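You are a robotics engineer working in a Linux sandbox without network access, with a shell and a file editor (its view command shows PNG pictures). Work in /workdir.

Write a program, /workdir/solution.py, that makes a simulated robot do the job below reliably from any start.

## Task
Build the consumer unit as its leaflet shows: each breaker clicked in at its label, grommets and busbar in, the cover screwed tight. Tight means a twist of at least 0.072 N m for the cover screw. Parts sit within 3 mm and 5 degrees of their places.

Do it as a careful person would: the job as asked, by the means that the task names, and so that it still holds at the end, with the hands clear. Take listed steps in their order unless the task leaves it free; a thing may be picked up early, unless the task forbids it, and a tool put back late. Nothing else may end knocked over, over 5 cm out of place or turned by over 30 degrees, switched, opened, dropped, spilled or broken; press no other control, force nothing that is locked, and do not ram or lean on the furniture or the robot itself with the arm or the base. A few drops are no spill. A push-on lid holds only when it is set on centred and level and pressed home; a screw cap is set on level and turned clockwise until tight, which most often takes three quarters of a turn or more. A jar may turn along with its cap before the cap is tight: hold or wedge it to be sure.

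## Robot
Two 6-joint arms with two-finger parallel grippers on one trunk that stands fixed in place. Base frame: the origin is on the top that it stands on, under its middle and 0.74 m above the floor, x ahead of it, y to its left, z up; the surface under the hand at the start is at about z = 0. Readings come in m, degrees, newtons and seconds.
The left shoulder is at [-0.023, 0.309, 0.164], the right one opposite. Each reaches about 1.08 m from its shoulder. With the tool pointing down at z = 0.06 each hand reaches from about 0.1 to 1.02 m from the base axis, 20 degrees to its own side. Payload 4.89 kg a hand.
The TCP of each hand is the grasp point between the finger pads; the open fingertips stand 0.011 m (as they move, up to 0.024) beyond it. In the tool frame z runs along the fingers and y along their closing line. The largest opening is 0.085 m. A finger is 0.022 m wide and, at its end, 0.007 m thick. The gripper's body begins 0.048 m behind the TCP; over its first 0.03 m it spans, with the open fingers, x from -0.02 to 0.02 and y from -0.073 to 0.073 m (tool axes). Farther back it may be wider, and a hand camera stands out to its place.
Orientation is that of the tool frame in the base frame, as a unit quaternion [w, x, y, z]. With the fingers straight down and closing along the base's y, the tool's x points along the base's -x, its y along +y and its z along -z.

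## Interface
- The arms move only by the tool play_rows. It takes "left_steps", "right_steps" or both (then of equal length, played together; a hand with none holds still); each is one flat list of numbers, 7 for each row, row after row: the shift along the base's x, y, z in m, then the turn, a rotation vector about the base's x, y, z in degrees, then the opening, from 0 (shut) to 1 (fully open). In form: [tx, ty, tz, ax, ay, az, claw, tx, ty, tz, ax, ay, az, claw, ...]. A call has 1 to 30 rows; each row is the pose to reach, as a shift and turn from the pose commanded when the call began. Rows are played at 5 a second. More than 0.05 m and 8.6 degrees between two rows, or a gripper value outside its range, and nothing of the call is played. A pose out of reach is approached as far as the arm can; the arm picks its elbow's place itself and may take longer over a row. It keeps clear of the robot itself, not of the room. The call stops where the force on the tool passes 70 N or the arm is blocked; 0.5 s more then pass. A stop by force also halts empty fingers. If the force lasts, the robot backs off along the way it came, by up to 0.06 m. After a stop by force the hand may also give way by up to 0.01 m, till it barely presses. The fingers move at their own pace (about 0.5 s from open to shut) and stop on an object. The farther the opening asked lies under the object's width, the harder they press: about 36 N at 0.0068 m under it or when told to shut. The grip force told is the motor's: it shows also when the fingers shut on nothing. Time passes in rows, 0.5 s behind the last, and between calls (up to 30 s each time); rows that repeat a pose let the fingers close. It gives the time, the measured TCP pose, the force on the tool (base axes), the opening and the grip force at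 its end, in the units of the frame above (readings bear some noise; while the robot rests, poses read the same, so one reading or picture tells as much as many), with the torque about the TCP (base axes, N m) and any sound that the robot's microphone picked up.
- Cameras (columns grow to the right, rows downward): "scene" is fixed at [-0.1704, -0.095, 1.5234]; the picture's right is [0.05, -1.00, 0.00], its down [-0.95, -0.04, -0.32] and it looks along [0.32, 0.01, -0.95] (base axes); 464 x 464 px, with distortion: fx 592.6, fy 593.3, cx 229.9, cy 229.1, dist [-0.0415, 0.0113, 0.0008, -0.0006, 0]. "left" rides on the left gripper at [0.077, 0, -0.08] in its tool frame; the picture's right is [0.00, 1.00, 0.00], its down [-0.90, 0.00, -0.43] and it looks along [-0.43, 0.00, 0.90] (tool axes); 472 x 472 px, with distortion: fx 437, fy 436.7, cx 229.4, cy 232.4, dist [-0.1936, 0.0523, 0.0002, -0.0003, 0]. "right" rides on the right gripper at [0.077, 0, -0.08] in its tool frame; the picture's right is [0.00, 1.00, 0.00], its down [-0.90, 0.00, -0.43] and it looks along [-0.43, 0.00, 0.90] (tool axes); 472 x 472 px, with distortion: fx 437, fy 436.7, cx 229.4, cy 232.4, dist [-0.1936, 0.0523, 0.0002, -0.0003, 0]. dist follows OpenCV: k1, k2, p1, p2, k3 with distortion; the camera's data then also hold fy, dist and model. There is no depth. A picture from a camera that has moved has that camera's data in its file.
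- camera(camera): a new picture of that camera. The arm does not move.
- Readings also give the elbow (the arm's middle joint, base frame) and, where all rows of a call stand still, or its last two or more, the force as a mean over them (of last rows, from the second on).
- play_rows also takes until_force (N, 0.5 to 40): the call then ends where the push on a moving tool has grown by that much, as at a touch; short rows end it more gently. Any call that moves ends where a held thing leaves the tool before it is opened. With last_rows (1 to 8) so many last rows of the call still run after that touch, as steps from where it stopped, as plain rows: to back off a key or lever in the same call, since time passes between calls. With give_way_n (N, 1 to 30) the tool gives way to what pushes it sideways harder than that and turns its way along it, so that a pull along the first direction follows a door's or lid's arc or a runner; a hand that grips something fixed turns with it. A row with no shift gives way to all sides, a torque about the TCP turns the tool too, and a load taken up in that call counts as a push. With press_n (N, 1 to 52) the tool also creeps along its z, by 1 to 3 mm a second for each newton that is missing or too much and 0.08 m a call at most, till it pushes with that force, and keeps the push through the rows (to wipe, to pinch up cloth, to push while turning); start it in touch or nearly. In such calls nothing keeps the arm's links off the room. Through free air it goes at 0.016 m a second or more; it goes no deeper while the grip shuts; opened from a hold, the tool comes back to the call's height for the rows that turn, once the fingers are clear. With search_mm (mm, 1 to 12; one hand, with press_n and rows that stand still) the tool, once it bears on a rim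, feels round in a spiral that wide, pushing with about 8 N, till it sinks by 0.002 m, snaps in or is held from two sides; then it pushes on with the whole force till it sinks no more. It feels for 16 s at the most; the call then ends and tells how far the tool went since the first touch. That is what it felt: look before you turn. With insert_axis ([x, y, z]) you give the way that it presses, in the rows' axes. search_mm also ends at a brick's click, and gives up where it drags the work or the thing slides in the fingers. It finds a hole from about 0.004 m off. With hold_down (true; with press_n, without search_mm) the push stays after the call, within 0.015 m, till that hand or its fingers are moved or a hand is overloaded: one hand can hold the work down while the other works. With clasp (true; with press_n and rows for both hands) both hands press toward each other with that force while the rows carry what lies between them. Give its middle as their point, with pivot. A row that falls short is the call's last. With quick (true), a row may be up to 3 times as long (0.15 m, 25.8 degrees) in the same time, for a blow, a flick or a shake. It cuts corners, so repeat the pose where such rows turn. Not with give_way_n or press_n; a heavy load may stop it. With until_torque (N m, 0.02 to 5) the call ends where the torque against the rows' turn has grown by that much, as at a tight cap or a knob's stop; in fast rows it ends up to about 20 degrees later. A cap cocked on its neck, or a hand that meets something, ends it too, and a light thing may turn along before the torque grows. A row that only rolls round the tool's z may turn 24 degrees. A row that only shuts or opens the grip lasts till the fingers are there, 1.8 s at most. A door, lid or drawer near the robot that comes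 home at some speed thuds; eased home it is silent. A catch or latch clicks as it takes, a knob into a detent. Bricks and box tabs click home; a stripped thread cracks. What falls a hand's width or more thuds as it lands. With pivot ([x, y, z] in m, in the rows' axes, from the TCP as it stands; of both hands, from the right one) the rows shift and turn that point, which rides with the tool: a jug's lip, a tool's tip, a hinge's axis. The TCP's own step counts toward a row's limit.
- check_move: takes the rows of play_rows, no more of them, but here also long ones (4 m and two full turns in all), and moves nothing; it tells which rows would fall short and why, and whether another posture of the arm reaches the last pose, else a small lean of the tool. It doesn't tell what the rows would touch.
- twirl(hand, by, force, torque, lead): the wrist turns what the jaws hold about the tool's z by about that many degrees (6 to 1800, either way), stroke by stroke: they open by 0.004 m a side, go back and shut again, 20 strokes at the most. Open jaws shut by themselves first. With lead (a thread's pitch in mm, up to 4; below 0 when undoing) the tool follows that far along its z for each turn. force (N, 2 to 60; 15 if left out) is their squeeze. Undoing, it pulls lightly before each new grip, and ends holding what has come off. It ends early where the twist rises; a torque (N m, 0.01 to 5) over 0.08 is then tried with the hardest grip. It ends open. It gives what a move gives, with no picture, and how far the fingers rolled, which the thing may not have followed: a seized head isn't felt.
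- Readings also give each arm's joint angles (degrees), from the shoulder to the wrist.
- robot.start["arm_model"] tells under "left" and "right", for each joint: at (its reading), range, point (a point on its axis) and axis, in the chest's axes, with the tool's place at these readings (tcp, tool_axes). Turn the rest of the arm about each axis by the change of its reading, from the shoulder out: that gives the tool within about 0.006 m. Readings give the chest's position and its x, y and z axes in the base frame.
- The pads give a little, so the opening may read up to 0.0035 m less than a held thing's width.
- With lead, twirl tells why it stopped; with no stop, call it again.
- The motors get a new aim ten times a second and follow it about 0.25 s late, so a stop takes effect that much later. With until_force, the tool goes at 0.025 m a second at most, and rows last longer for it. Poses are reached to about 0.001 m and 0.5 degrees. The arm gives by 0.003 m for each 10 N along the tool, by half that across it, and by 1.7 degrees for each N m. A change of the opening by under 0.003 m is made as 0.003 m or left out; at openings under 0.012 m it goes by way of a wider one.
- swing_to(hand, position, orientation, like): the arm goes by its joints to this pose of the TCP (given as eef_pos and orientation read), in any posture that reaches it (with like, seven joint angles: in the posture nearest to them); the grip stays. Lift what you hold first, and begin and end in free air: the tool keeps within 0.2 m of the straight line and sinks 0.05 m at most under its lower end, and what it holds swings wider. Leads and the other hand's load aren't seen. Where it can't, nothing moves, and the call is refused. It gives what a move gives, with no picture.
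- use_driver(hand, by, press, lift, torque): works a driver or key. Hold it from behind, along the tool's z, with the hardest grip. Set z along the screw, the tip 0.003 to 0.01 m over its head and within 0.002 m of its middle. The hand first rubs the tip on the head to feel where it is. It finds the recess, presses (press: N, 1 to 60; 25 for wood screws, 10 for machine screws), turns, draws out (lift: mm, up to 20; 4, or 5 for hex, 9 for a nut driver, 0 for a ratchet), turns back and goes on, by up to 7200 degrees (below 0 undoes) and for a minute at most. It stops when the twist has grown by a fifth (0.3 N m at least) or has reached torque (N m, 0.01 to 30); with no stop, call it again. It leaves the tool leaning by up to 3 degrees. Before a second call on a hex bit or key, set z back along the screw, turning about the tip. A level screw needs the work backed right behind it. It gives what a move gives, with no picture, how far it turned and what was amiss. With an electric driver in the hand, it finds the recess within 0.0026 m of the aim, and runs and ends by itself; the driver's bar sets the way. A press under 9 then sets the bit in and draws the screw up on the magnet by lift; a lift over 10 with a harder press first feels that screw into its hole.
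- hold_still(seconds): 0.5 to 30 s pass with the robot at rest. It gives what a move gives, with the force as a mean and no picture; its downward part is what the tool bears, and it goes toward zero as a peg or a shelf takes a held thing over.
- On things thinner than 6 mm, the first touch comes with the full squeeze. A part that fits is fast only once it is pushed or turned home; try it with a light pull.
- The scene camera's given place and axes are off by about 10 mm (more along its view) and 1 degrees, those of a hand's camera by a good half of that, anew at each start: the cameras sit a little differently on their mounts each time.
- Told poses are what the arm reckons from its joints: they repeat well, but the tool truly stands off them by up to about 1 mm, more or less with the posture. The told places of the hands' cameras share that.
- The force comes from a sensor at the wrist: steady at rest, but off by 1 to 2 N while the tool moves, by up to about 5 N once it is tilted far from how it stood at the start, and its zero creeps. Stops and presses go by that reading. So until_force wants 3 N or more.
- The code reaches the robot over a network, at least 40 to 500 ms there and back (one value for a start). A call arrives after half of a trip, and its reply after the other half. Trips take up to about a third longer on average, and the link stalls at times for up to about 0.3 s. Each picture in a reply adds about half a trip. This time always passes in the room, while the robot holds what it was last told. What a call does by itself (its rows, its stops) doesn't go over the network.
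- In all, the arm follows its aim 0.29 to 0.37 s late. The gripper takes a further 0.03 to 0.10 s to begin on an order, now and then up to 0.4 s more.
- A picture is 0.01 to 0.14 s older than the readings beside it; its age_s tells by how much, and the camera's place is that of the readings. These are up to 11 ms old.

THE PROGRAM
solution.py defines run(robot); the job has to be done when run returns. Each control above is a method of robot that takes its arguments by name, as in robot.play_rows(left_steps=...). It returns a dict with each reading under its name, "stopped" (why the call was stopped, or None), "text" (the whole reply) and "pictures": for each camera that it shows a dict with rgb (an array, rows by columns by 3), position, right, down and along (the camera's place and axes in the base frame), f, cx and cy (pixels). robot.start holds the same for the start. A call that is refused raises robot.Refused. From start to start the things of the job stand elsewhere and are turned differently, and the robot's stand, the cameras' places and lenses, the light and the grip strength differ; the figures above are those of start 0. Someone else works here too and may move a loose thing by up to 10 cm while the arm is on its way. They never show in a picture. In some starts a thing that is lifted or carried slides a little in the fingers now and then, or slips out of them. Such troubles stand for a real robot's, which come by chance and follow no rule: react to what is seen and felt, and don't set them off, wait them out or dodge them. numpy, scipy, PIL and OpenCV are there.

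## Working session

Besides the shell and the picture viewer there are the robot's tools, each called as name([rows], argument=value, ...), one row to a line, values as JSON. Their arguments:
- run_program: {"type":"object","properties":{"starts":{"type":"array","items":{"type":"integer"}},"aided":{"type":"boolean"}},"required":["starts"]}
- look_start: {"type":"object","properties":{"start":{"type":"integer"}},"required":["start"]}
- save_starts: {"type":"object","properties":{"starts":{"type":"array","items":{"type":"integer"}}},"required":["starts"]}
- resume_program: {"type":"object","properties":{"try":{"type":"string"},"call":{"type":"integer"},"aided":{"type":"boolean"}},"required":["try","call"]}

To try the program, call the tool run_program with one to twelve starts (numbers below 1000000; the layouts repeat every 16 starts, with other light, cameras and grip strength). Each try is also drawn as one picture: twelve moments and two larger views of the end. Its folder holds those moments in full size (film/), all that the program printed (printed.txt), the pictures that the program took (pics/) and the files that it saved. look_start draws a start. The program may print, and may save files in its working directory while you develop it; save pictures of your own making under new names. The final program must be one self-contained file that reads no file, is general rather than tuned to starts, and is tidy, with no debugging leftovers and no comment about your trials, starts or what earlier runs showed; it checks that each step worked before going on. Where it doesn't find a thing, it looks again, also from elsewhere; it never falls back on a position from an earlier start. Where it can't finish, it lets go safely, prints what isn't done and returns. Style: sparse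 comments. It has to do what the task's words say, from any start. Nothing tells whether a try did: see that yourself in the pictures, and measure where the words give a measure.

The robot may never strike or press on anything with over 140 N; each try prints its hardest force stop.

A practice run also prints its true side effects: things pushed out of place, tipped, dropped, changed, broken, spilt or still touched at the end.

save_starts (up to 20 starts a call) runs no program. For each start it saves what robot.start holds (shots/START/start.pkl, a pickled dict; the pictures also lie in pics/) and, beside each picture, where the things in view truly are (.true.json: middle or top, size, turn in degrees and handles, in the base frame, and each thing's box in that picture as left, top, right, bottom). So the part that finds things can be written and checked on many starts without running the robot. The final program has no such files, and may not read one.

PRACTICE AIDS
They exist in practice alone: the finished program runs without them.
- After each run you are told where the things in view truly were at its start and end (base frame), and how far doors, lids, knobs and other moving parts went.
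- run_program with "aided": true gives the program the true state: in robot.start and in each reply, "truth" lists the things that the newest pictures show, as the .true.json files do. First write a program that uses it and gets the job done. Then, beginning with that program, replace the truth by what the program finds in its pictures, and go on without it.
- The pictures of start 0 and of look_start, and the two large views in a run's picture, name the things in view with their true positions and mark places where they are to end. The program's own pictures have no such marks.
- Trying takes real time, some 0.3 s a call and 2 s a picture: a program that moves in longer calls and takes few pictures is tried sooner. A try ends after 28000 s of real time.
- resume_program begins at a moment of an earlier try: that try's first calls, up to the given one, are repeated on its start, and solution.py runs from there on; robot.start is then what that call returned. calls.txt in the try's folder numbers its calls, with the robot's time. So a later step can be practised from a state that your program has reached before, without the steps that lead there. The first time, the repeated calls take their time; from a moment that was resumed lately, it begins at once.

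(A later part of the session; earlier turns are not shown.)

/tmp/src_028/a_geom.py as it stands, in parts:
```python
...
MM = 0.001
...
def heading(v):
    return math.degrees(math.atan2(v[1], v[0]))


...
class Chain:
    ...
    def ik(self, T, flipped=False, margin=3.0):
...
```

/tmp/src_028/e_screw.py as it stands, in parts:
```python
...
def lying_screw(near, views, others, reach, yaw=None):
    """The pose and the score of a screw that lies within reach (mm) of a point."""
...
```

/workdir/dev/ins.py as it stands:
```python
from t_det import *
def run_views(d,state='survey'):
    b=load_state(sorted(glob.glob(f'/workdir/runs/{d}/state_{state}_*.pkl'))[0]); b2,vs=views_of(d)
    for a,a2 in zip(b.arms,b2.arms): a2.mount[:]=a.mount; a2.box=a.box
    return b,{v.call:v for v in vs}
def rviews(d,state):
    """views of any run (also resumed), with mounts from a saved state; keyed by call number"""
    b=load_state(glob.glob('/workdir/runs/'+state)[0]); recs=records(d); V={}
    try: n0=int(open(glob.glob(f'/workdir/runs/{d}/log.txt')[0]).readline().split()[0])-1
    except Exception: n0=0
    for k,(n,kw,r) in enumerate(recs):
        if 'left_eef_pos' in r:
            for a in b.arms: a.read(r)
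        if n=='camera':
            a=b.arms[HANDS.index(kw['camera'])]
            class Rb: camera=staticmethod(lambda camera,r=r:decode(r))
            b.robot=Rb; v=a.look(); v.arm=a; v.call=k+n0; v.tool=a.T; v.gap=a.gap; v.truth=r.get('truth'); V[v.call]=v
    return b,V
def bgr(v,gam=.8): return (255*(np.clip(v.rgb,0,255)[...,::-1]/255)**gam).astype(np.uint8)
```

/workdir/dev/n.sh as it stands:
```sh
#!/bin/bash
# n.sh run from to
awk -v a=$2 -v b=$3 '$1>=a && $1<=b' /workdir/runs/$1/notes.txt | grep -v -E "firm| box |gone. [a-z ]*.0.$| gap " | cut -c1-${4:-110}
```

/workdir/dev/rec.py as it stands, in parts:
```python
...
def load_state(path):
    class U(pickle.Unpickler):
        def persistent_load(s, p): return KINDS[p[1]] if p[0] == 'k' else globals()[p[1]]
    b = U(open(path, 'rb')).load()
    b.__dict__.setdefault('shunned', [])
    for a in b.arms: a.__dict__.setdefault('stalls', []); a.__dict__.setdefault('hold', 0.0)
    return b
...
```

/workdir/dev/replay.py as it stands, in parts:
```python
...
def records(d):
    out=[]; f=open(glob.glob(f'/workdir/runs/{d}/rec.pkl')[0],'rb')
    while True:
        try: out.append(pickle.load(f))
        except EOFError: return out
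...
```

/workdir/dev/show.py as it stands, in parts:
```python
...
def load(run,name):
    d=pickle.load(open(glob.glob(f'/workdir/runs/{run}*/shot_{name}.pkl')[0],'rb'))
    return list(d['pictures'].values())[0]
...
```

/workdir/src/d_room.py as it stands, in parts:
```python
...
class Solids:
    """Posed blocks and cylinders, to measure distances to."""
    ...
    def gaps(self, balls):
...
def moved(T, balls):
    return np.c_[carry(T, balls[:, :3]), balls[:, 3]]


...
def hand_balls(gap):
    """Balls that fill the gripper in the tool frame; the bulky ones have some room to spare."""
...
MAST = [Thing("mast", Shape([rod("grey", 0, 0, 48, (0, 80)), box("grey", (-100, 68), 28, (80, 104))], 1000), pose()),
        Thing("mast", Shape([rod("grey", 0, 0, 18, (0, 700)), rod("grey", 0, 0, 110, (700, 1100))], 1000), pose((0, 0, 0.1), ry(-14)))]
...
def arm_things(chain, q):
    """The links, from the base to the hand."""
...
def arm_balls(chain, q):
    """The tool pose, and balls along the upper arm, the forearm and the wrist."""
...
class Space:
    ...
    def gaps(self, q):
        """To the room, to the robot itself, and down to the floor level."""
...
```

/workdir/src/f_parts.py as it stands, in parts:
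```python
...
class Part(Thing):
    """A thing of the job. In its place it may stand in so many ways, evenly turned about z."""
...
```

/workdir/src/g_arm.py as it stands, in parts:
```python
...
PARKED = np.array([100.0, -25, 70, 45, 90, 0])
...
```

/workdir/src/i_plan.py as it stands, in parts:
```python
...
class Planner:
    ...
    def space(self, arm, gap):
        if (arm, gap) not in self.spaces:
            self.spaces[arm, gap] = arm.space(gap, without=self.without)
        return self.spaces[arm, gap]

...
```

View /workdir/runs/034_start64/film.png

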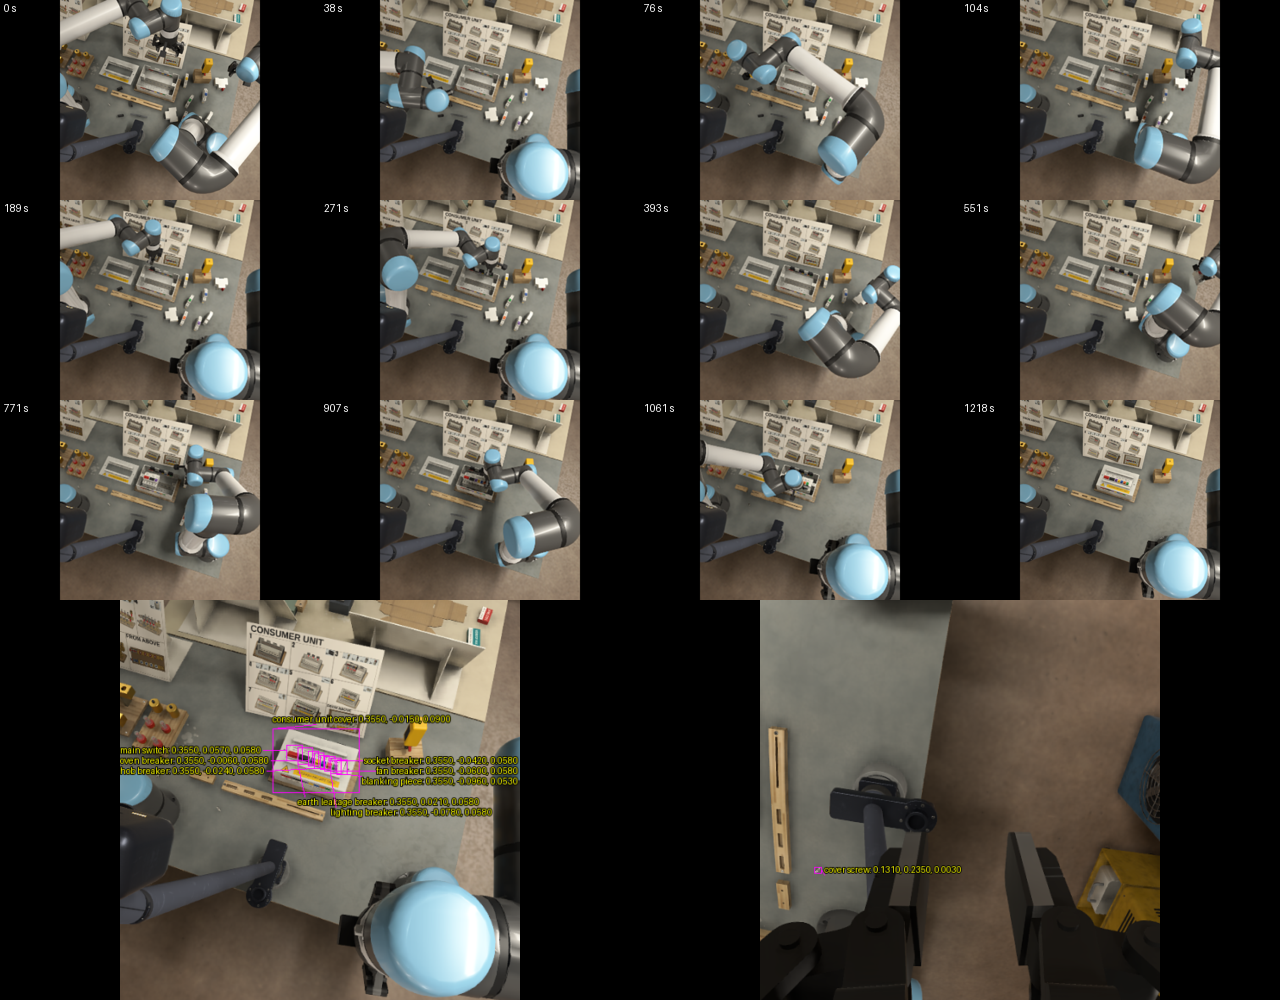

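```bash
cd /workdir && dev/n.sh 034_start64 396 430 150; awk '$1>=408 && $1<=429' runs/034_start64/log.txt | cut -c1-330; cat src/d_room.py
```

```text
398 seated 0.75 208.6 [0.04, 0.73, 0.1] 0.25
398 == 14 screw 1 1104 767
405 speck [0.17, 0.47, 0.0] 0.78
405 plan screw right False 5.67 0.87
407    free 0.78
407 locate screw 0.78 [0.0, 0.0, 0.0] 0.0 
410    free 0.74
410 locate screw 0.74 [0.8, -0.2, 0.0] 0.0 
411 STALL [65.8, 64.3, 40.7, 104.5, 60.1, -90.6] [65.9, 64.4, 41.1, 105.3, 60.0, -90.3]
411 TROUBLE the right hand fell short
412 plan screw right False 5.62 0.87
415    free 0.82
415 locate screw 0.82 [0.0, 0.0, 0.0] 0.0 
418    free 0.73
418 locate screw 0.72 [-0.8, 0.4, 0.0] 0.0 
419 STALL [65.8, 63.9, 41.6, 105.7, 60.0, 90.2] [65.9, 64.3, 41.4, 105.7, 60.0, 90.0]
419 TROUBLE the right hand fell short
420 plan screw left False 8.63 0.5
424    free 0.83
424 locate screw 0.79 [0.0, 0.0, 0.0] 0.0 
427    free 0.82
427 locate screw 0.81 [-0.2, 0.6, 0.0] 0.0 
428 STALL [1.1, 6.5, 152.9, 113.0, 134.0, -33.5] [0.4, 6.4, 153.5, 114.2, 134.2, -34.3]
428 TROUBLE the left hand fell short
429 == FAILED screw 1 no hand can get at the screw
408 1138.0 play_rows right 7 {'until_force': 20} [0.203, 0.4585, 0.0791] [0.8, -0.2, 2.1] 0.0265 
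409 1141.0 play_rows right 10 {'until_force': 6} [0.1825, 0.468, 0.0417] [0.4, -0.2, 2.1] 0.0265 
410 1141.0 camera right 0 {'camera': 'right'}    taken
411 1143.0 play_rows right 4 {'until_force': 6} [0.1806, 0.4689, 0.0367] [0.3, 0.0, 1.7] 0.0265 
412 1148.3 play_rows right 11 {'until_force': 30} [0.2287, 0.4462, 0.1299] [-0.4, 0.3, 1.9] 0.0265 
413 1155.4 play_rows right 22 {} [0.23, 0.4466, 0.1666] [0.0, -0.5, 1.8] 0.0265 
414 1157.5 play_rows right 6 {} [0.2299, 0.4462, 0.1299] [-0.2, 0.3, 2.8] 0.0265 
415 1157.5 camera right 0 {'camera': 'right'}    taken
416 1161.8 play_rows right 7 {'until_force': 20} [0.2035, 0.4588, 0.0795] [0.1, -0.2, 1.9] 0.0265 
417 1164.7 play_rows right 10 {'until_force': 6} [0.1829, 0.4674, 0.0407] [0.3, -0.4, 2.2] 0.0265 
418 1164.7 camera right 0 {'camera': 'right'}    taken
419 1166.8 play_rows right 4 {'until_force': 6} [0.1806, 0.4688, 0.0362] [-0.1, -0.4, 1.8] 0.0265 
420 1172.1 play_rows right 11 {'until_force': 30} [0.2301, 0.4462, 0.1296] [-0.5, 0.2, 1.1] 0.0265 
421 1180.9 play_rows right 30 {} [-0.093, -0.179, 0.619] [0.1, 0.4, 0.9] 0.0265 
422 1182.8 play_rows right 5 {} [-0.1062, -0.2483, 0.5846] [0.0, 0.3, 0.1] 0.0265 
423 1187.8 play_rows left 19 {} [0.2943, 0.3075, 0.1299] [-2.8, -1.5, 0.8] 0.0265 
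424 1187.8 camera left 0 {'camera': 'left'}    taken
425 1195.9 play_rows left 17 {'until_force': 20} [0.2153, 0.4158, 0.0528] [-2.8, -1.6, 1.1] 0.0265 
426 1198.8 play_rows left 10 {'until_force': 6} [0.1929, 0.4466, 0.03] [-2.8, -1.5, 1.0] 0.0265 
427 1198.8 camera left 0 {'camera': 'left'}    taken
428 1200.9 play_rows left 4 {'until_force': 6} [0.1891, 0.4518, 0.0269] [-2.7, -1.8, 1.0] 0.0265 
429 1210.0 play_rows left 21 {'until_force': 30} [0.2941, 0.3079, 0.1294] [-3.0, -1.3, 0.6] 0.0265 


# ---------------------------------------------------------------- clearances

class Solids:
    """Posed blocks and cylinders, to measure distances to."""

    def __init__(self, things):
        rows = [(t.T[:3, :3], carry(t.T, t.shape.mid[k]), t.shape.half[k], t.shape.round[k])
                for t in things for k in np.flatnonzero(t.shape.solid)]
        R, mid, self.half, self.round = (np.array(c) for c in zip(*rows))
        self.axes = np.concatenate(R, 1)
        self.offset = np.einsum("mij,mi->mj", R, mid).ravel()

    def gaps(self, balls):
        d = np.abs(balls[:, :3] @ self.axes - self.offset).reshape(len(balls), -1, 3)
        d[:, self.round, 0] = np.hypot(d[:, self.round, 0], d[:, self.round, 1])
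        d[:, self.round, 1] = 0
        d -= self.half
        out = np.maximum(d, 0)
        return (np.sqrt((out * out).sum(-1)) + np.minimum(d.max(-1), 0)).min(1) - balls[:, 3]


def moved(T, balls):
    return np.c_[carry(T, balls[:, :3]), balls[:, 3]]


@functools.lru_cache(256)
def hand_balls(gap):
    """Balls that fill the gripper in the tool frame; the bulky ones have some room to spare."""
    tip, g = tip_reach(gap) / MM, gap / 2 / MM
    balls = [(0, 0, -105, 42), (0, 0, -140, 45), (83, 0, -92, 23), (58, 0, -103, 12),
             (-43, 0, -81, 21), (-43, 0, -99, 21), (0, 0, -67, 22)]
    for s in (-1, 1):
        balls += [(x, s * (g + 3.6), tip - z, 3.6) for x in (-7.4, 0, 7.4) for z in (3.6, 11, 18, 26, 34)]
        balls += [(x, s * (g + y), tip, 0) for x in (-11, 11) for y in (0, 7.2)]
        balls += [(0, s * (g + 7), tip - z, 7.5) for z in (13, 22, 31)]
        balls += [(x, s * (g + y), tip - z, 10) for x in (-10, 10) for y, z in ((8, 49), (20, 48))]
        balls += [(0, s * 24, -72, 23), (0, s * 56, -68, 18), (0, s * (36 + 0.6 * g), tip - 66, 17)]
    return np.array(balls) * MM


@functools.lru_cache(64)
def part_balls(shape):
    """Small balls along the edges of a carried part."""
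    P = shape.outline(shape.centre + X)[0]
    _, first = np.unique(np.round(P / 0.008), axis=0, return_index=True)
    P = np.r_[P[first], shape.corners] if not shape.round[shape.solid].any() else P[::2]
    return np.c_[P, np.zeros(len(P))]


def overlaps(thing, others):
    balls = moved(thing.T, np.r_[part_balls(thing.shape), [[*thing.shape.centre, 0]]])
    return bool(others) and Solids(others).gaps(balls).min() < -0.003


def finger_shape(gap):
    tip, g = tip_reach(gap) / MM, gap / 2 / MM
    pieces = []
    for s in (-1, 1):
        pieces += [box("black", 11.8, (s * (g - 0.7), s * (g + 8.5)), (tip - 39, tip + 0.8)),
                   box("black", 9, (s * g, s * (g + 15)), (tip - 39, tip - 3)),
                   box("black", 20, (s * (g - 2), s * (g + 32)), (-70, tip - 34))]
    return Shape(pieces, 1000)


def tube(r, length):
    return Shape([rod("grey", 0, 0, r, (0, length))], 1000)


FLANGE = tube(76, 30)
FOOT = Shape([rod("grey", 0, 0, 76, (0, 95), solid=False), rod("grey", 0, 0, 77, (37, 95)), rod("grey", 0, 0, 62, (37, 232))], 1000)
HOUSING, UPPER_TUBE, ELBOW, FORE_TUBE = tube(63, 150), tube(52, 425), tube(60, 270), tube(44, 392)
WRIST_TUBE, KNUCKLE = tube(42, 250), tube(42, 160)
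GRIPPER = Shape([rod("grey", 0, 0, 42, (-300, -78)), box("grey", 21, 74, (-90, 25)),
                 box("grey", (-57, 102), 20, (-112, -70))], 1000)
MAST = [Thing("mast", Shape([rod("grey", 0, 0, 48, (0, 80)), box("grey", (-100, 68), 28, (80, 104))], 1000), pose()),
        Thing("mast", Shape([rod("grey", 0, 0, 18, (0, 700)), rod("grey", 0, 0, 110, (700, 1100))], 1000), pose((0, 0, 0.1), ry(-14)))]
SELF_MARGIN = 0.016


def arm_things(chain, q):
    """The links, from the base to the hand."""
    T, side, shoulder, elbow, wrist, out = chain.frames(q)
    across = aiming(side, Z)
    links = [(FOOT, pose(chain.base)), (HOUSING, pose(shoulder + 0.062 * side, across)),
             (UPPER_TUBE, pose(shoulder + 0.138 * side, aiming(elbow - shoulder, side))),
             (FORE_TUBE, pose(elbow + 0.007 * side, aiming(wrist - elbow, side))),
             (ELBOW, pose(elbow - 0.058 * side, across)), (WRIST_TUBE, pose(wrist - 0.06 * side, across)),
             (KNUCKLE, pose(wrist + SIDE * side - 0.055 * out, aiming(out, side))), (GRIPPER, T)]
    return [Thing("arm", shape, place) for shape, place in links]


def arm_balls(chain, q):
    """The tool pose, and balls along the upper arm, the forearm and the wrist."""
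    T, side, shoulder, elbow, wrist, out = chain.frames(q)
    knuckle, top = wrist + SIDE * side, T[:3, 3] - HAND * T[:3, 2]

    def row(a, b, n, r):
        return np.c_[a + np.linspace(0, 1, n)[:, None] * (b - a), np.full(n, r)]

    heel = shoulder - 0.03 * unit(elbow - shoulder)
    upper = [row(shoulder + 0.1 * side, shoulder + 0.175 * side, 3, 0.066), row(heel + 0.138 * side, elbow + 0.138 * side, 9, 0.062),
             row(elbow - 0.02 * side, elbow + 0.17 * side, 4, 0.07)]
    fore = row(elbow, wrist, 9, 0.052)
    joints = [row(wrist - 0.025 * side, knuckle, 5, 0.05), row(knuckle - 0.025 * out, top, 4, 0.05),
              row(top - 0.025 * T[:3, 2], top + 0.07 * T[:3, 2], 4, 0.05)]
    return T, np.concatenate(upper), fore, np.concatenate(joints)


class Space:
    """Tells how clear of the room and of the robot a posture of one arm is."""

    def __init__(self, chain, things, other_arm, stalls, gap, load=None, floor=0.0):
        self.chain, self.stalls, self.floor = chain, stalls, floor
        self.room, self.robot = Solids(things), Solids(other_arm + MAST)
        self.hand = hand_balls(gap) if load is None else np.r_[hand_balls(gap), load]
        self.knuckles = (np.abs(self.hand[:, 1]) > gap / 2 + 0.012) & (self.hand[:, 3] > 0.009)

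    def of_hand(self, T):
        return self.room.gaps(moved(T, self.hand)).min()

    def gaps(self, q):
        """To the room, to the robot itself, and down to the floor level."""
        T, upper, fore, wrist = arm_balls(self.chain, q)
        hand, own = moved(T, self.hand), arm_things(self.chain, q)
        balls = np.r_[hand, wrist, fore, upper]
        bulk = np.where(balls[:, 3] > 0.015, 0.007, 0)
        bulk[:len(hand)] -= 0.011 * self.knuckles
        n, m = len(hand) + len(wrist), len(balls) - len(upper)
        robot = min((self.robot.gaps(balls) + bulk).min(), (Solids(own[:3]).gaps(balls[:n]) + bulk[:n]).min(),
                    Solids(own[3:4]).gaps(hand).min() + 0.007)
        robot = min([robot - SELF_MARGIN] + [effort(q, stall) - 0.04 for stall in self.stalls])
        room = self.room.gaps(balls)
        room[m:] *= 6  # the upper arm's way is known closely, and it can't be lifted
        return np.array([room.min(), robot, (balls[:m, 2] - balls[:m, 3]).min() - self.floor])


LEVERS = np.radians([0.6, 0.6, 0.5, 0.3, 0.27, 0.12])
WAY_MARGINS = np.array([0.018, 0.008, 0.0])


def effort(a, b):
    """Roughly how far the hand goes between two postures."""
    return np.linalg.norm((a - b) * LEVERS, axis=-1)


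def route(space, start, goal, margins, rounds=500):
    """Postures that lead from start to goal; near its ends the way may be as tight as they are."""
    ends = [(q, np.minimum(space.gaps(q) - 0.001, margins)) for q in (start, goal)]

    def fits(q):
        need = np.min([margins] + [gaps for end, gaps in ends if effort(q, end) < 0.15], 0)
        return (space.gaps(q) >= need).all()

    def free(a, b):
        n = math.ceil(effort(a, b) / 0.02)
        return all(fits(a + (b - a) * k / n) for k in sorted(range(1, n + 1), key=lambda k: -(k & -k)))

    def shorten(way):
        if len(way) < 3:
            return way
        far = next(k for k in range(len(way) - 1, 0, -1) if k == 1 or free(way[0], way[k]))
        return way[:1] + shorten(way[far:])

    if free(start, goal):
        return [start, goal]
    for rise in (0.04, 0.1, 0.2):
        way = [start, *(space.chain.ik(shift(z=rise) @ space.chain.fk(q)) for q in (start, goal)), goal]
        if all(q is not None for q in way) and all(free(a, b) for a, b in zip(way, way[1:])):
            return shorten(way)
    rng, trees = np.random.default_rng(1), [[[start]], [[goal]]]
    for k in range(rounds):
        aim = start + rng.random(6) * (goal - start) + rng.normal(size=6) * (15 + k / 8) * [1, 0.6, 0.8, 0.8, 0.6, 1.5]
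        aim = np.clip(aim, space.chain.limits[:, 0] + 5, space.chain.limits[:, 1] - 5)
        aim[4] = np.clip(aim[4], 8, 165)
        for side, longest in ((k % 2, 0.25), (1 - k % 2, np.inf)):
            branch = min(trees[side], key=lambda way: effort(way[-1], aim))
            aim = branch[-1] + (aim - branch[-1]) * min(1, longest / max(effort(branch[-1], aim), 1e-9))
            if not free(branch[-1], aim):
                break
            trees[side].append(branch + [aim])
        else:
            return shorten(trees[0][-1] + trees[1][-1][-2::-1])
    return None
```

```bash
cd /workdir && export OMP_NUM_THREADS=1 OPENBLAS_NUM_THREADS=1 && sed -n 60,162p src/a_geom.py && cat > dev/t_64.py <<'E'
from ins import *
np.set_printoptions(suppress=True,precision=3,linewidth=170)
b=load_state(glob.glob('/workdir/runs/034_start64/state_13*')[0])
L,R=b.arms if b.arms[0].name=='left' else b.arms[::-1]
print(L.chain.base,R.chain.base)
def why(arm,q,gap=.0265):
    T,upper,fore,wrist=arm_balls(arm.chain,q); hand=moved(T,hand_balls(gap))
    other=arm_things(arm.other.chain,PARKED); own=arm_things(arm.chain,q)
    names='foot housing upper fore elbow wrist knuckle gripper'.split()
    out=[]
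    for bn,balls in (('hand',hand),('wrist',wrist),('fore',fore),('upper',upper)):
        for tn,t in [('o_'+n,t) for n,t in zip(names,other)]+[('mast%d'%k,t) for k,t in enumerate(MAST)]+([('own_'+n,t) for n,t in zip(names,own[:4 if bn=='hand' else 3])] if bn in('hand','wrist') else []):
            g=Solids([t]).gaps(balls); k=g.argmin(); out.append((g[k],bn,k,tn,(hand_balls(gap)[k]/MM).round() if bn=='hand' else '',balls[k]))
    for o in sorted(out,key=lambda o:o[0])[:4]: print('   %.1f'%(o[0]/MM),*o[1:])
    print(T[:3,3],T[:3,2],T[:3,0])
why(R,np.array([65.8, 64.3, 40.7, 104.5, 60.1, -90.6])); why(R,np.array([65.8, 63.9, 41.6, 105.7, 60.0, 90.2])); why(L,np.array([1.1, 6.5, 152.9, 113.0, 134.0, -33.5]))
recs=records('034_start64')
for c in (410,411,419,428):
    n,kw,r=recs[c]; print(c,n,[ (k,np.round(np.reshape(v,(-1,7))[-1],4)) for k,v in kw.items() if 'steps' in k], r['text'][-400:] if n!='camera' else '')
E
cd dev && python3 t_64.py
```

```text
    return cv2.Rodrigues(np.asarray(v, float))[0]


def rotvec(R):
    return Rotation.from_matrix(R).as_rotvec()


def apart(A, B):
    """Distance (m) and angle (degrees) between two poses."""
    cos = (np.trace(A[:3, :3].T @ B[:3, :3]) - 1) / 2
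    return float(np.linalg.norm(A[:3, 3] - B[:3, 3])), math.degrees(math.acos(min(1, max(-1, cos))))


def blend(A, B, t):
    v = rotvec(B[:3, :3] @ A[:3, :3].T)
    return pose(A[:3, 3] + t * (B[:3, 3] - A[:3, 3]), from_rotvec(t * v) @ A[:3, :3])


def line(A, B, step=0.02, angle=6.0):
    d, a = apart(A, B)
    n = max(1, math.ceil(max(d / step, a / angle)))
    return [blend(A, B, (k + 1) / n) for k in range(n)]


def unit(v):
    v = np.asarray(v, float)
    return v / np.maximum(np.linalg.norm(v, axis=-1, keepdims=True), 1e-12)


def wrap(deg):
    return (deg + 180) % 360 - 180


def heading(v):
    return math.degrees(math.atan2(v[1], v[0]))


def aiming(z, y):
    """The rotation with this z axis and, as nearly as may be, this y axis."""
    z = unit(z)
    x = unit(np.cross(y, z))
    return np.c_[x, np.cross(z, x), z]


# ---------------------------------------------------------------- the arms

UPPER, FORE, SIDE, WRIST, HAND, SHOULDER_Z = 0.425, 0.392, 0.134, 0.1, 0.242, 0.164
FULL_GAP = 0.085


def tip_reach(gap):
    """How far the fingertips stand beyond the TCP at this opening."""
    return math.sqrt(0.0567 ** 2 - (gap / 2 - 0.0055) ** 2) - 0.032


class Chain:
    """Kinematics of one arm; the right one is the left one mirrored."""

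    def __init__(self, model, chest):
        self.base = (np.array(model["point"][0]) + chest) * [1, 1, 0]
        self.mirror = np.diag([1.0, np.sign(self.base[1]), 1.0])
        self.limits = np.delete(np.array(model["range"]), 2, 0)

    def frames(self, q):
        R1 = rz(-q[0])
        side = -R1[:, 1]
        shoulder = SHOULDER_Z * Z
        elbow = shoulder + UPPER * R1 @ ry(q[1])[:, 2]
        wrist = elbow + FORE * R1 @ ry(q[1] + q[2])[:, 2]
        Rw = R1 @ ry(q[1] + q[2] - q[3])
        R = Rw @ rx(q[4] - 90) @ rz(q[5]) @ DOWN
        tcp = wrist + SIDE * side + WRIST * Rw[:, 0] + HAND * R[:, 2]
        M = self.mirror
        T = pose(M @ tcp + self.base, M @ R @ M)
        return T, M @ side, M @ shoulder + self.base, M @ elbow + self.base, M @ wrist + self.base, M @ Rw[:, 0]

    def fk(self, q):
        return self.frames(q)[0]

    def ik(self, T, flipped=False, margin=3.0):
        M = self.mirror
        R = M @ T[:3, :3] @ M
        w = M @ (T[:3, 3] - self.base) - HAND * R[:, 2]
        r = math.hypot(w[0], w[1])
        if r < SIDE + 0.004:
            return None
        q1 = wrap(-heading(w) - math.degrees(math.asin(SIDE / r)))
        Q = rz(q1) @ R @ DOWN
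        lean = -math.degrees(math.asin(min(1, max(-1, Q[1, 2]))))
        pitch, roll = math.degrees(math.atan2(Q[0, 2], Q[2, 2])), math.degrees(math.atan2(Q[1, 0], Q[1, 1]))
        if flipped:
            lean, pitch, roll = 180 - lean, pitch + 180, roll + 180
        v = rz(q1) @ w - WRIST * ry(pitch)[:, 0] - SHOULDER_Z * Z
        cos = (v[0] ** 2 + v[2] ** 2 - UPPER ** 2 - FORE ** 2) / (2 * UPPER * FORE)
        if abs(cos) >= 1:
            return None
        bend = math.acos(cos)
        q2 = math.degrees(math.atan2(v[0], v[2]) - math.atan2(FORE * math.sin(bend), UPPER + FORE * cos))
        q3 = math.degrees(bend)
        q = np.array([q1, wrap(q2), q3, wrap(q2 + q3 - pitch - 103) + 103, wrap(lean + 90), wrap(roll)])
        if (q < self.limits[:, 0] + margin).any() or (q > self.limits[:, 1] - margin).any():
            return None
        return q
[0.06 0.42 0.  ] [ 0.06 -0.42  0.  ]
   24.1 hand 59 o_foot [-10.  33. -24.  10.] [0.17  0.437 0.062 0.01 ]
   32.1 upper 15 mast1  [ 0.062 -0.001  0.348  0.07 ]
   87.5 wrist 12 o_foot  [0.259 0.435 0.185 0.05 ]
   141.7 hand 1 own_fore [   0.    0. -140.   45.] [0.244 0.441 0.158 0.045]
[0.18  0.469 0.036] [-0.458  0.197 -0.867] [ 0.793 -0.35  -0.499]
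   23.6 hand 32 o_foot [ 10. -33. -24.  10.] [0.169 0.437 0.063 0.01 ]
   32.2 upper 15 mast1  [ 0.061 -0.002  0.351  0.07 ]
   86.7 wrist 12 o_foot  [0.258 0.433 0.186 0.05 ]
   124.1 hand 2 o_housing [ 83.   0. -92.  23.] [0.156 0.48  0.158 0.023]
[0.18  0.469 0.037] [-0.455  0.208 -0.866] [-0.789  0.357  0.5  ]
   23.5 hand 35 own_foot [  0. -44. -42.  17.] [0.175 0.396 0.048 0.017]
   36.9 hand 2 own_fore [ 83.   0. -92.  23.] [0.212 0.42  0.145 0.023]
   57.4 wrist 5 own_upper  [0.226 0.283 0.237 0.05 ]
   71.1 wrist 5 own_housing  [0.226 0.283 0.237 0.05 ]
[0.189 0.452 0.027] [-0.507  0.705 -0.496] [-0.29   0.403  0.868]
410 camera [] 
411 play_rows [('right_steps', array([-0.006,  0.002, -0.013,  0.125,  0.028, -0.385,  0.313]))] t angles: [65.8, 64.3, 0.0, 40.7, 104.5, 60.1, -90.6]
right_elbow: [0.211, -0.0679, 0.3482]
right hand out of reach, approached as far as the arm can: row 2 (row 2: the arm would meet the robot's body; short by 0.004 m and 0.0 degrees)
right joints allow a turn about the tool's z of: [0.0, -80.0]
chest position: [-0.0001, 0.0, 0.1641]
chest axes: [[1.0, 0.0, 0.0], [0.0, 1.0, 0.0], [0.0, 0.0, 1.0]]
419 play_rows [('right_steps', array([-0.007,  0.003, -0.012, -0.038,  0.002,  0.398,  0.313]))]  angles: [65.8, 63.9, 0.0, 41.6, 105.7, 60.0, 90.2]
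right_elbow: [0.2101, -0.0689, 0.3509]
right hand out of reach, approached as far as the arm can: row 2 (row 2: the arm would meet the robot's body; short by 0.003 m and 0.0 degrees)
right joints allow a turn about the tool's z of: [0.0, -100.0]
chest position: [-0.0001, 0.0, 0.1641]
chest axes: [[1.0, 0.0, 0.0], [0.0, 1.0, 0.0], [0.0, 0.0, 1.0]]
428 play_rows [('left_steps', array([-0.007,  0.011, -0.007,  0.284, -0.018,  0.267,  0.313]))] 67, -0.641, -0.002]
right_ft_force: [0.1, 0.3, 0.4]
right_moment: [-0.05, -0.01, 0.01]
right_finger_gap: 0.0265
right_gripper_force: 0.1
right_joint angles: [99.5, -25.0, 0.0, 69.9, 44.9, 89.6, -0.7]
right_elbow: [0.083, -0.599, 0.549]
left joints allow a turn about the tool's z of: [0.0, -120.0]
chest position: [-0.0001, 0.0, 0.1641]
chest axes: [[1.0, 0.0, 0.0], [0.0, 1.0, 0.0], [0.0, 0.0, 1.0]]
```

```bash
cd /workdir && export OMP_NUM_THREADS=1 OPENBLAS_NUM_THREADS=1 && cat dev/pv.py dev/t_why.py; cd dev; python3 pv.py 034_start64:401,405,407,424
```

```text
# pv.py run:call,call ... : raw pictures
from ins import *
ims=[]
for a in sys.argv[1:]:
    d,cs=a.split(':'); recs=records(d)
    try: n0=int(open(f'/workdir/runs/{d}/log.txt').readline().split()[0])-1
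    except Exception: n0=0
    for c in map(int,cs.split(',')):
        n,kw,r=recs[c-n0]; p=list(decode(r)['pictures'].values())[0]; im=cv2.resize((255*(np.asarray(p['rgb'])[...,::-1]/255)**.8).astype(np.uint8),(400,400),interpolation=cv2.INTER_AREA)
        cv2.putText(im,f'{d[4:]} {c}',(5,20),0,.6,(0,255,255),2); ims.append(im)
while len(ims)>4 and len(ims)%4: ims.append(0*ims[0])
cv2.imwrite('/workdir/v/a.png',np.vstack([np.hstack(ims[i:i+4]) for i in range(0,len(ims),4)]))
from t_plan import *
def why(b,part,arm,grip,T):
    tool=T@grip.T
    if tool[2,2]>-0.12: return None
    if moved(tool,hand_balls(grip.width-0.002))[:,2].min()<0.0003: return 'table'
    way=[arm.chain.ik(P,margin=5) for P in (tool,blend(tool,hoist(part.shape,T,tool),.025/apart(tool,hoist(part.shape,T,tool))[0]),hoist(part.shape,T,tool),approach(tool))]
    if any(q is None for q in way): return 'ik'+''.join('x' if q is None else '.' for q in way)
    if any(q[2]<18 or not 14<q[4]<166 for q in way): return 'sing'
    if np.ptp(way,axis=0).max()>70: return 'jump'
    sp=arm.space(grip.opening,without=[part]); g=np.array([sp.gaps(q) for q in way]).min(0)
    def dist(t):
        return min(Solids([t]).gaps(np.r_[moved(arm.chain.fk(q),sp.hand),*arm_balls(arm.chain,q)[1:]]).min() for q in way)
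    w=min([t for t in b.obstacles() if t is not part],key=dist)
    return f'{w.name[:5]}{g[0]*1000:.0f}'+(f' rob{g[1]*1000:.0f}' if g[1]<.005 else '')+(f' fl{g[2]*1000:.0f}' if g[2]<0 else '')
def explain(b,p,T=None):
    T=p.T if T is None else T
    print(' ',p.name,np.round(carry(T,p.shape.centre),2),'x',np.round(T[:3,0],1),'y',np.round(T[:3,1],1))
    for a in b.arms:
        print('    ',a.name,' | '.join(f'{lean(g)}:{w}' for g in p.kind.grips if g.opening==min(h.opening for h in p.kind.grips if h.width==g.width) and (w:=why(b,p,a,g,T))))
def chart(b,title):
    im=np.full((330,480,3),60,np.uint8); px=lambda P:np.c_[240-(P[:,1]-b.box.T[1,3])*400,300-P[:,0]*400].astype(np.int32)
    for t in b.things+b.stands:
        for k in np.flatnonzero(t.shape.solid):
            C=np.array(list(itertools.product(*zip(t.shape.lo[k],t.shape.hi[k]))))
            if t.name=='leaflet': C=carry(inv(t.T),carry(t.T,LEAFLET.corners))
            c=tuple(map(int,t.shape.colour[k][::-1]))
            if t.shape.round[k] and t.name in('foot','mast'): cv2.circle(im,tuple(map(int,px(carry(t.T,t.shape.mid[k][None]))[0])),int(t.shape.half[k,0]*400),c,-1)
            else: cv2.fillConvexPoly(im,cv2.convexHull(px(carry(t.T,C))),c if t.name!='grommet' else (0,0,0))
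    cv2.putText(im,title,(5,20),0,.6,(255,255,255)); return im
if __name__=='__main__':
  ims=[]
  for spec in sys.argv[1:]:
    s,*ks=map(int,spec.split(',')); b=fresh(s); ims.append(chart(b,str(s))); print(s)
    for k,p in enumerate(steps(b)):
        if k in ks: explain(b,p)
        p.T=b.box.T@p.goal
  mont(ims,'/workdir/v/a.png',3)Traceback (most recent call last):
  File "/workdir/dev/pv.py", line 9, in <module>
    n,kw,r=recs[c-n0]; p=list(decode(r)['pictures'].values())[0]; im=cv2.resize((255*(np.asarray(p['rgb'])[...,::-1]/255)**.8).astype(np.uint8),(400,400),interpolation=cv2.INTER_AREA)
                         ~~~~~~~~~~~~~~~~~~~~~~~~~~~~~~~~~~~~^^^
IndexError: list index out of range
```

View /workdir/v/a.png

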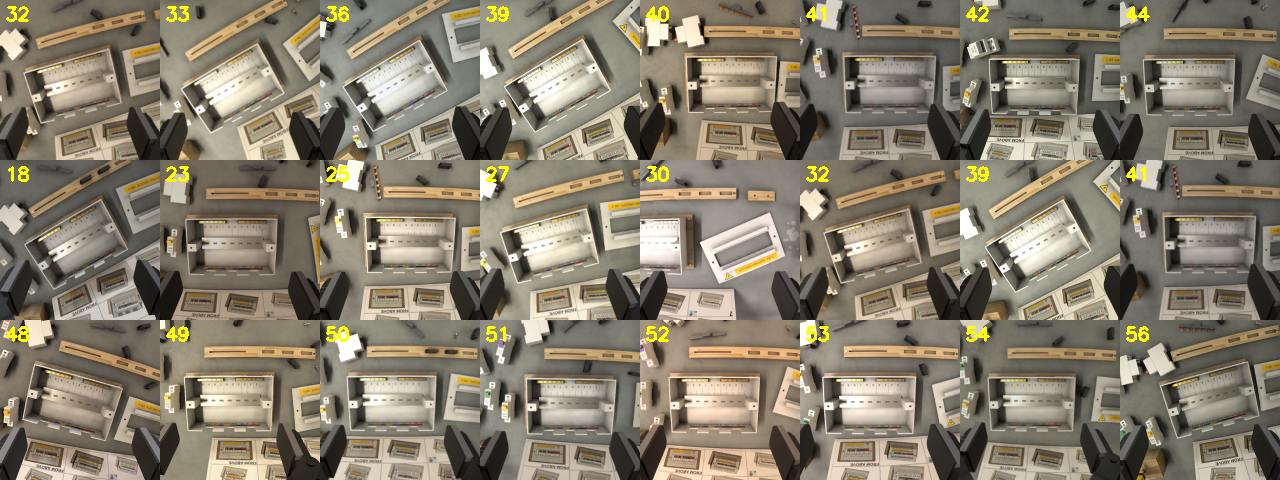

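```bash
cd /workdir && export OMP_NUM_THREADS=1 OPENBLAS_NUM_THREADS=1; grep camera runs/034_start64/log.txt | tail -9 | cut -c1-40; cd dev; python3 pv.py 034_start64:$(grep camera ../runs/034_start64/log.txt | awk '$1>398{print $1}' | head -4 | paste -sd,); cat > t_64b.py <<'E'
from ins import *
np.set_printoptions(suppress=True,precision=3,linewidth=170)
b=load_state(glob.glob('/workdir/runs/034_start64/state_13*')[0])
for t in b.things+b.unseen:
    if t.name in('foreign','unseen','foot','holder'): print(t.name,t.T[:3,3],heading(t.T[:3,0]),t.shape.lo/MM,t.shape.hi/MM)
print(b.specks, b.area)
E
python3 t_64b.py
```

```text
398 1104.4 camera left 0 {'camera': 'lef
402 1121.0 camera right 0 {'camera': 'ri
405 1129.0 camera right 0 {'camera': 'ri
407 1133.8 camera right 0 {'camera': 'ri
410 1141.0 camera right 0 {'camera': 'ri
415 1157.5 camera right 0 {'camera': 'ri
418 1164.7 camera right 0 {'camera': 'ri
424 1187.8 camera left 0 {'camera': 'lef
427 1198.8 camera left 0 {'camera': 'lef
holder [ 0.215  0.326 -0.   ] 89.92171211026657 [[-39.8 -13.9   0. ]
 [-22.5  -2.5  15.6]
 [ 17.5  -2.5  15.6]] [[ 39.8   13.9   16.  ]
 [-17.5    2.5   16.02]
 [ 22.5    2.5   16.02]]
foreign [ 0.633 -0.558  0.   ] 90.0 [[-38. -38.   0.]
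 [-20. -20.   0.]] [[38. 38. 25.]
 [20. 20. 85.]]
foreign [0.326 0.539 0.   ] 90.0 [[-69. -93.   0.]
 [-51. -75.   0.]] [[69. 93. 25.]
 [51. 75. 85.]]
unseen [0. 0. 0.] 0.0 [[  710. -1500.     0.]] [[1500. 1500.  420.]]
foot [0.06 0.42 0.  ] 0.0 [[-76. -76.   0.]] [[76. 76. 30.]]
foot [ 0.06 -0.42  0.  ] 0.0 [[-76. -76.   0.]] [[76. 76. 30.]]
unseen [0. 0. 0.] 0.0 [[  160. -2000.     0.]] [[1500.    -593.392   70.   ]]
unseen [0. 0. 0.] 0.0 [[  440. -2000.     0.]] [[1500.    -553.392  275.   ]]
unseen [0. 0. 0.] 0.0 [[-1500. -2000.     0.]] [[1500.    -743.392  200.   ]]
unseen [0. 0. 0.] 0.0 [[160.    606.608   0.   ]] [[1500. 2000.   70.]]
unseen [0. 0. 0.] 0.0 [[440.    566.608   0.   ]] [[1500. 2000.  275.]]
unseen [0. 0. 0.] 0.0 [[-1500.      756.608     0.   ]] [[1500. 2000.  200.]]
[array([0.174, 0.471, 0.003]), array([0.13 , 0.237, 0.003]), array([ 0.458, -0.385,  0.003]), array([ 0.202, -0.125,  0.003])] [[-0.06  -0.593]
 [ 0.67   0.607]]
```

View /workdir/v/a.png

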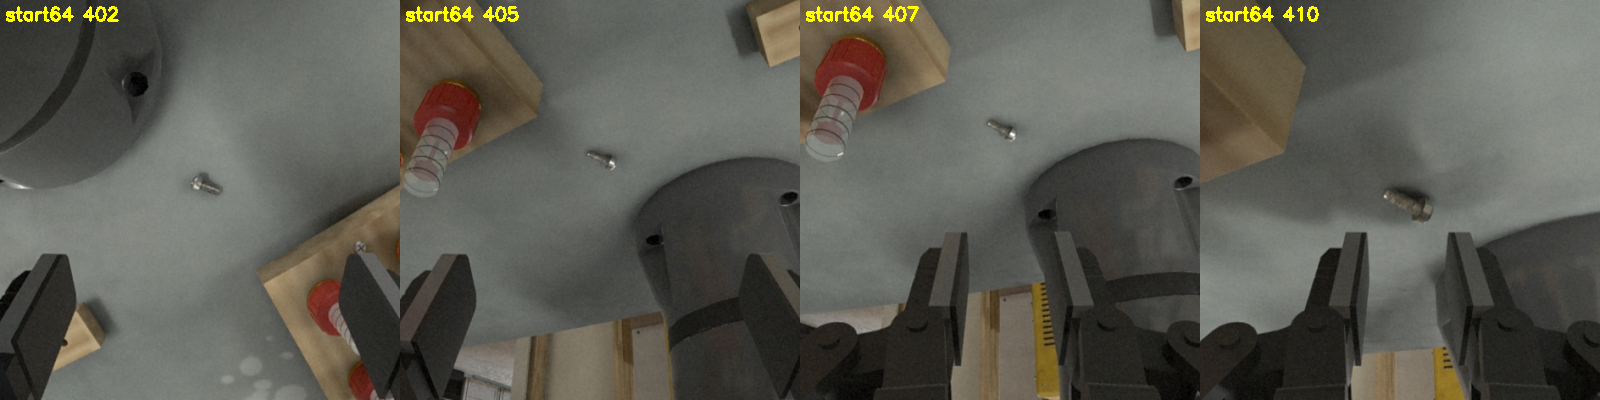

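```bash
cd /workdir && export OMP_NUM_THREADS=1 OPENBLAS_NUM_THREADS=1; cat dev/t_plan.py; cd dev; cat > t_mv.py <<'E'
from ins import *
import json
np.set_printoptions(suppress=True,precision=3,linewidth=170)
# layout truth: most common start positions
first={}
for d in sorted(glob.glob('/workdir/shots/*')):
    s=int(d.split('/')[-1])%16
    for f in glob.glob(d+'/**/*.true.json',recursive=True):
        j=json.load(open(f))
        for t in (j if isinstance(j,list) else j.get('things',[])):
            if 'centre' in t: first.setdefault(s,{})[(t['name'],tuple(np.round(t['centre'],3)))]=1
runs=[d.split('/')[-1] for p in ('028','029','030','033','034') for d in sorted(glob.glob(f'/workdir/runs/{p}_*'))]
seen={}
for d in runs:
    if not glob.glob(f'/workdir/runs/{d}/state_00*') : continue
    s=int(d.split('start')[1])%16
    for k,(n,kw,r) in enumerate(records(d)):
        for t in r.get('truth') or []:
            if t['name']=='cover screw' and t['centre'][2]<.01: seen.setdefault(s,{}).setdefault(d,{}).setdefault(tuple(np.round(t['centre'][:2],2)),k)
for s in sorted(seen):
    print(s,[k[1][:2] for k in first.get(s,{}) if k[0]=='cover screw'])
    for d,v in seen[s].items(): print('   ',d,[(tuple(map(float,p)),k) for p,k in v.items()])
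E
python3 t_mv.py
```

```text
from t_det import *
def fresh(s):
    return load_state(glob.glob(f'/workdir/dev/state_inv{s}_0.pkl')[0])
def lean(g):
    a=round(math.degrees(math.acos(np.clip(-g.T[2,2],-1,1)))); return 'xyz'[np.abs(g.T[:3,1]).argmax()].replace('y','')+str(a or '')
def todo(b):
    L=b.labels; out=[]
    for g,x in zip(b.named('grommet'),NOTCHES): out.append((g,[shift(x,NOTCH_Y,NOTCH_Z)]))
    for n,x in L.items(): out.append((b.named(n)[0],[shift(x,0,RAIL_Z)]))
    out.append((b.named('busbar')[0],[shift(.018,SLOT_Y,SLOT_Z)]))
    out.append((b.named('cover')[0],[shift(z=RIM_Z)]))
    return out
if __name__=='__main__':
  for s in map(int,sys.argv[1:]):
    b=fresh(s); t=time.time(); o=[]; W=Work(b)
    for p,places in todo(b):
        w=p.name[:4]
        for k in range(5):
            try: th,m=W.plan(p,places,[])
            except Trouble: w+=':NONE'; break
            w+=':'+('' if th is p else '['+th.name[:4]+']')+f'{m.arm.name[0]}{lean(m.grip)}'+(f'({m.cost:.1f})' if m.final and m.cost>2.5 else '')
            if m.final: break
            th.T=m.target
        p.T=b.box.T@places[0]; p.done=True; o.append(w)
    d=b.named('driver')[0]; m=Planner(b,d).next_move([shift(z=LID_Z+.015)],USUAL)
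    w='driver:'+(m.arm.name[0] if m else 'NONE')
    if m:
        for x in HOLES: w+=f' {len(Planner(b,d).endings([shift(x,0,LID_Z+.015)],[(m.arm,m.grip)]))}'
    print(s,' '.join(o),w,'%.0f s'%(time.time()-t),flush=True)
0 []
    030_start32 [((0.13, 0.24), 3), ((0.18, 0.47), 19)]
    033_start48 [((0.13, 0.24), 17), ((0.18, 0.47), 25)]
    034_start64 [((0.13, 0.24), 17), ((0.18, 0.47), 25)]
1 [(np.float64(0.254), np.float64(0.265))]
    029_start33 [((0.25, 0.26), 4), ((0.12, 0.23), 18), ((0.32, 0.22), 389), ((0.11, 0.23), 442)]
    033_start49 [((0.12, 0.23), 3), ((0.25, 0.26), 3)]
2 []
    028_start2 [((0.16, 0.18), 3), ((0.15, 0.35), 5), ((0.12, 0.21), 335), ((0.15, 0.34), 364), ((0.32, 0.22), 369)]
    030_start18 [((0.16, 0.18), 3), ((0.15, 0.35), 5), ((0.19, 0.4), 324), ((0.32, 0.31), 358)]
    033_start50 [((0.16, 0.18), 3), ((0.15, 0.35), 5)]
3 []
    028_start3 [((0.08, 0.2), 5), ((0.12, 0.32), 19), ((0.32, 0.27), 489)]
    033_start51 [((0.08, 0.2), 3), ((0.12, 0.32), 19)]
4 []
    029_start36 [((0.19, 0.36), 5), ((0.13, 0.21), 17), ((0.2, 0.37), 356), ((0.32, 0.24), 360)]
    033_start52 [((0.13, 0.21), 3), ((0.19, 0.36), 5), ((0.19, 0.37), 550), ((0.31, 0.23), 555), ((0.32, 0.23), 585)]
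5 []
    028_start5 [((0.13, 0.27), 3), ((0.16, 0.32), 5), ((0.32, 0.22), 382), ((0.32, 0.23), 398)]
    033_start53 [((0.13, 0.27), 3), ((0.16, 0.32), 5)]
6 [(np.float64(0.164), np.float64(0.397))]
    028_start6 [((0.16, 0.4), 0), ((0.09, 0.27), 19), ((0.32, 0.22), 377)]
    033_start54 [((0.16, 0.4), 0), ((0.09, 0.27), 3)]
7 [(np.float64(0.203), np.float64(0.388))]
    029_start39 [((0.2, 0.39), 6), ((0.08, 0.26), 20)]
    030_start23 [((0.2, 0.39), 0), ((0.08, 0.26), 19), ((0.32, 0.22), 354)]
    030_start39 [((0.2, 0.39), 6), ((0.08, 0.26), 20), ((0.32, 0.22), 367), ((0.32, 0.21), 385)]
8 [(np.float64(0.132), np.float64(0.289)), (np.float64(0.175), np.float64(0.241))]
    029_start40 [((0.18, 0.24), 3), ((0.13, 0.29), 17), ((0.32, 0.28), 425), ((0.32, 0.27), 445)]
    033_start56 [((0.18, 0.24), 3), ((0.13, 0.29), 17)]
9 [(np.float64(0.259), np.float64(0.364)), (np.float64(0.142), np.float64(0.307))]
    029_start41 [((0.26, 0.36), 0), ((0.14, 0.31), 19)]
    030_start25 [((0.26, 0.36), 5), ((0.14, 0.31), 19), ((0.32, 0.27), 430)]
    030_start41 [((0.26, 0.36), 0), ((0.14, 0.31), 5), ((0.05, 0.32), 437), ((0.06, 0.34), 466)]
    034_start57 [((0.26, 0.36), 5), ((0.14, 0.31), 17), ((0.26, 0.37), 370), ((0.32, 0.28), 374), ((0.15, 0.28), 435), ((0.15, 0.29), 467), ((0.12, 0.26), 471)]
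10 []
    029_start42 [((0.16, 0.33), 5), ((0.07, 0.32), 19), ((0.32, 0.23), 425), ((0.32, 0.2), 489)]
    034_start58 [((0.16, 0.33), 5), ((0.07, 0.32), 19), ((0.32, 0.33), 374), ((0.09, 0.15), 430), ((0.12, 0.13), 460), ((0.12, 0.12), 477)]
11 [(np.float64(0.245), np.float64(0.405))]
    028_start11 [((0.24, 0.4), 0), ((0.24, 0.28), 5), ((0.25, 0.4), 365), ((0.32, 0.22), 403)]
    030_start27 [((0.24, 0.28), 3), ((0.24, 0.4), 5), ((0.32, 0.22), 412)]
    034_start59 [((0.24, 0.4), 5), ((0.24, 0.28), 5), ((0.24, 0.29), 440), ((0.32, 0.22), 445)]
12 [(np.float64(0.182), np.float64(0.401))]
    029_start44 [((0.18, 0.4), 0), ((0.12, 0.22), 0), ((0.32, 0.22), 345)]
    034_start60 [((0.18, 0.4), 5), ((0.12, 0.22), 17), ((0.37, 0.26), 383)]
13 [(np.float64(0.254), np.float64(0.447))]
    028_start13 [((0.25, 0.45), 0), ((0.09, 0.24), 17), ((0.32, 0.22), 346)]
    034_start61 [((0.09, 0.24), 0), ((0.25, 0.45), 23), ((0.26, 0.45), 371), ((0.32, 0.22), 376), ((0.32, 0.21), 395)]
14 []
    028_start14 [((0.09, 0.12), 20), ((0.05, 0.08), 20), ((0.12, 0.09), 414)]
    030_start30 [((0.09, 0.12), 0), ((0.05, 0.08), 0), ((0.06, 0.03), 480), ((0.19, 0.09), 507)]
    034_start62 [((0.09, 0.12), 4), ((0.05, 0.08), 22), ((0.06, 0.08), 423), ((0.12, 0.09), 428)]
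15 []
    028_start15 [((0.16, 0.24), 3), ((0.07, 0.2), 5), ((0.12, 0.17), 368)]
    034_start63 [((0.16, 0.24), 3), ((0.07, 0.2), 17), ((0.32, 0.22), 383)]
```

```bash
cd /workdir && export OMP_NUM_THREADS=1 OPENBLAS_NUM_THREADS=1; grep -l "plan screw" runs/*_start{0,16,32,48}/notes.txt 2>/dev/null | while read f; do echo $f; grep -E "plan screw|speck|DONE|FAILED" $f | head -6; done; cd dev; cat > t_64c.py <<'E'
from t_why import *
np.set_printoptions(suppress=True,precision=3,linewidth=170)
b,V=rviews('034_start64','034_start64/state_13*')
p=Part('screw',24); p.T,s=lying_screw(np.array([.174,.471,.003]),[V[402],V[405]],b.things,12); b.things.append(p)
print(p.middle,heading(p.T[:3,2]),s)
for a in b.arms: a.q=PARKED
def show():
  for a in b.arms:
    rows=[]
    for g in p.kind.grips:
        tool=p.T@g.T; w=why(b,p,a,g,p.T)
        if w and not w.startswith(('ik','sing','table','jump')):
            sp=a.space(g.opening,without=[p]); q=a.chain.ik(tool); gp=sp.gaps(q)
            rows.append((min(gp[0],gp[1]+.002),g.width,g.opening,round(heading(tool[:3,1])),round(math.degrees(math.acos(-tool[2,2]))),round(heading(-tool[:3,2])),w))
    for r in sorted(rows,reverse=True)[:8]: print(a.name,'%.1f'%(r[0]/MM),r[1:])
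show()
print('no foreign'); b.things=[t for t in b.things if t.name!='foreign']; show()
E
python3 t_64c.py
```

```text
runs/022_start0/notes.txt
348 speck [0.17, 0.47, 0.0] 0.76
348 plan screw left False 3.03 0.5
367 plan screw left True 0.99 1.0
404 speck [0.13, 0.24, 0.0] 0.79
404 plan screw right True 1.08 1.0
427 plan screw left False -0.81 1.0
runs/027_start0/notes.txt
351 speck [0.17, 0.47, 0.0] 0.77
351 plan screw left False 7.0 0.64
358 plan screw right False 7.83 0.64
365 plan screw left False 7.15 0.5
370 plan screw left False 6.07 0.64
375 plan screw right False 6.73 0.64Traceback (most recent call last):
  File "/workdir/dev/t_64c.py", line 3, in <module>
    b,V=rviews('034_start64','034_start64/state_13*')
        ^^^^^^
NameError: name 'rviews' is not defined
```

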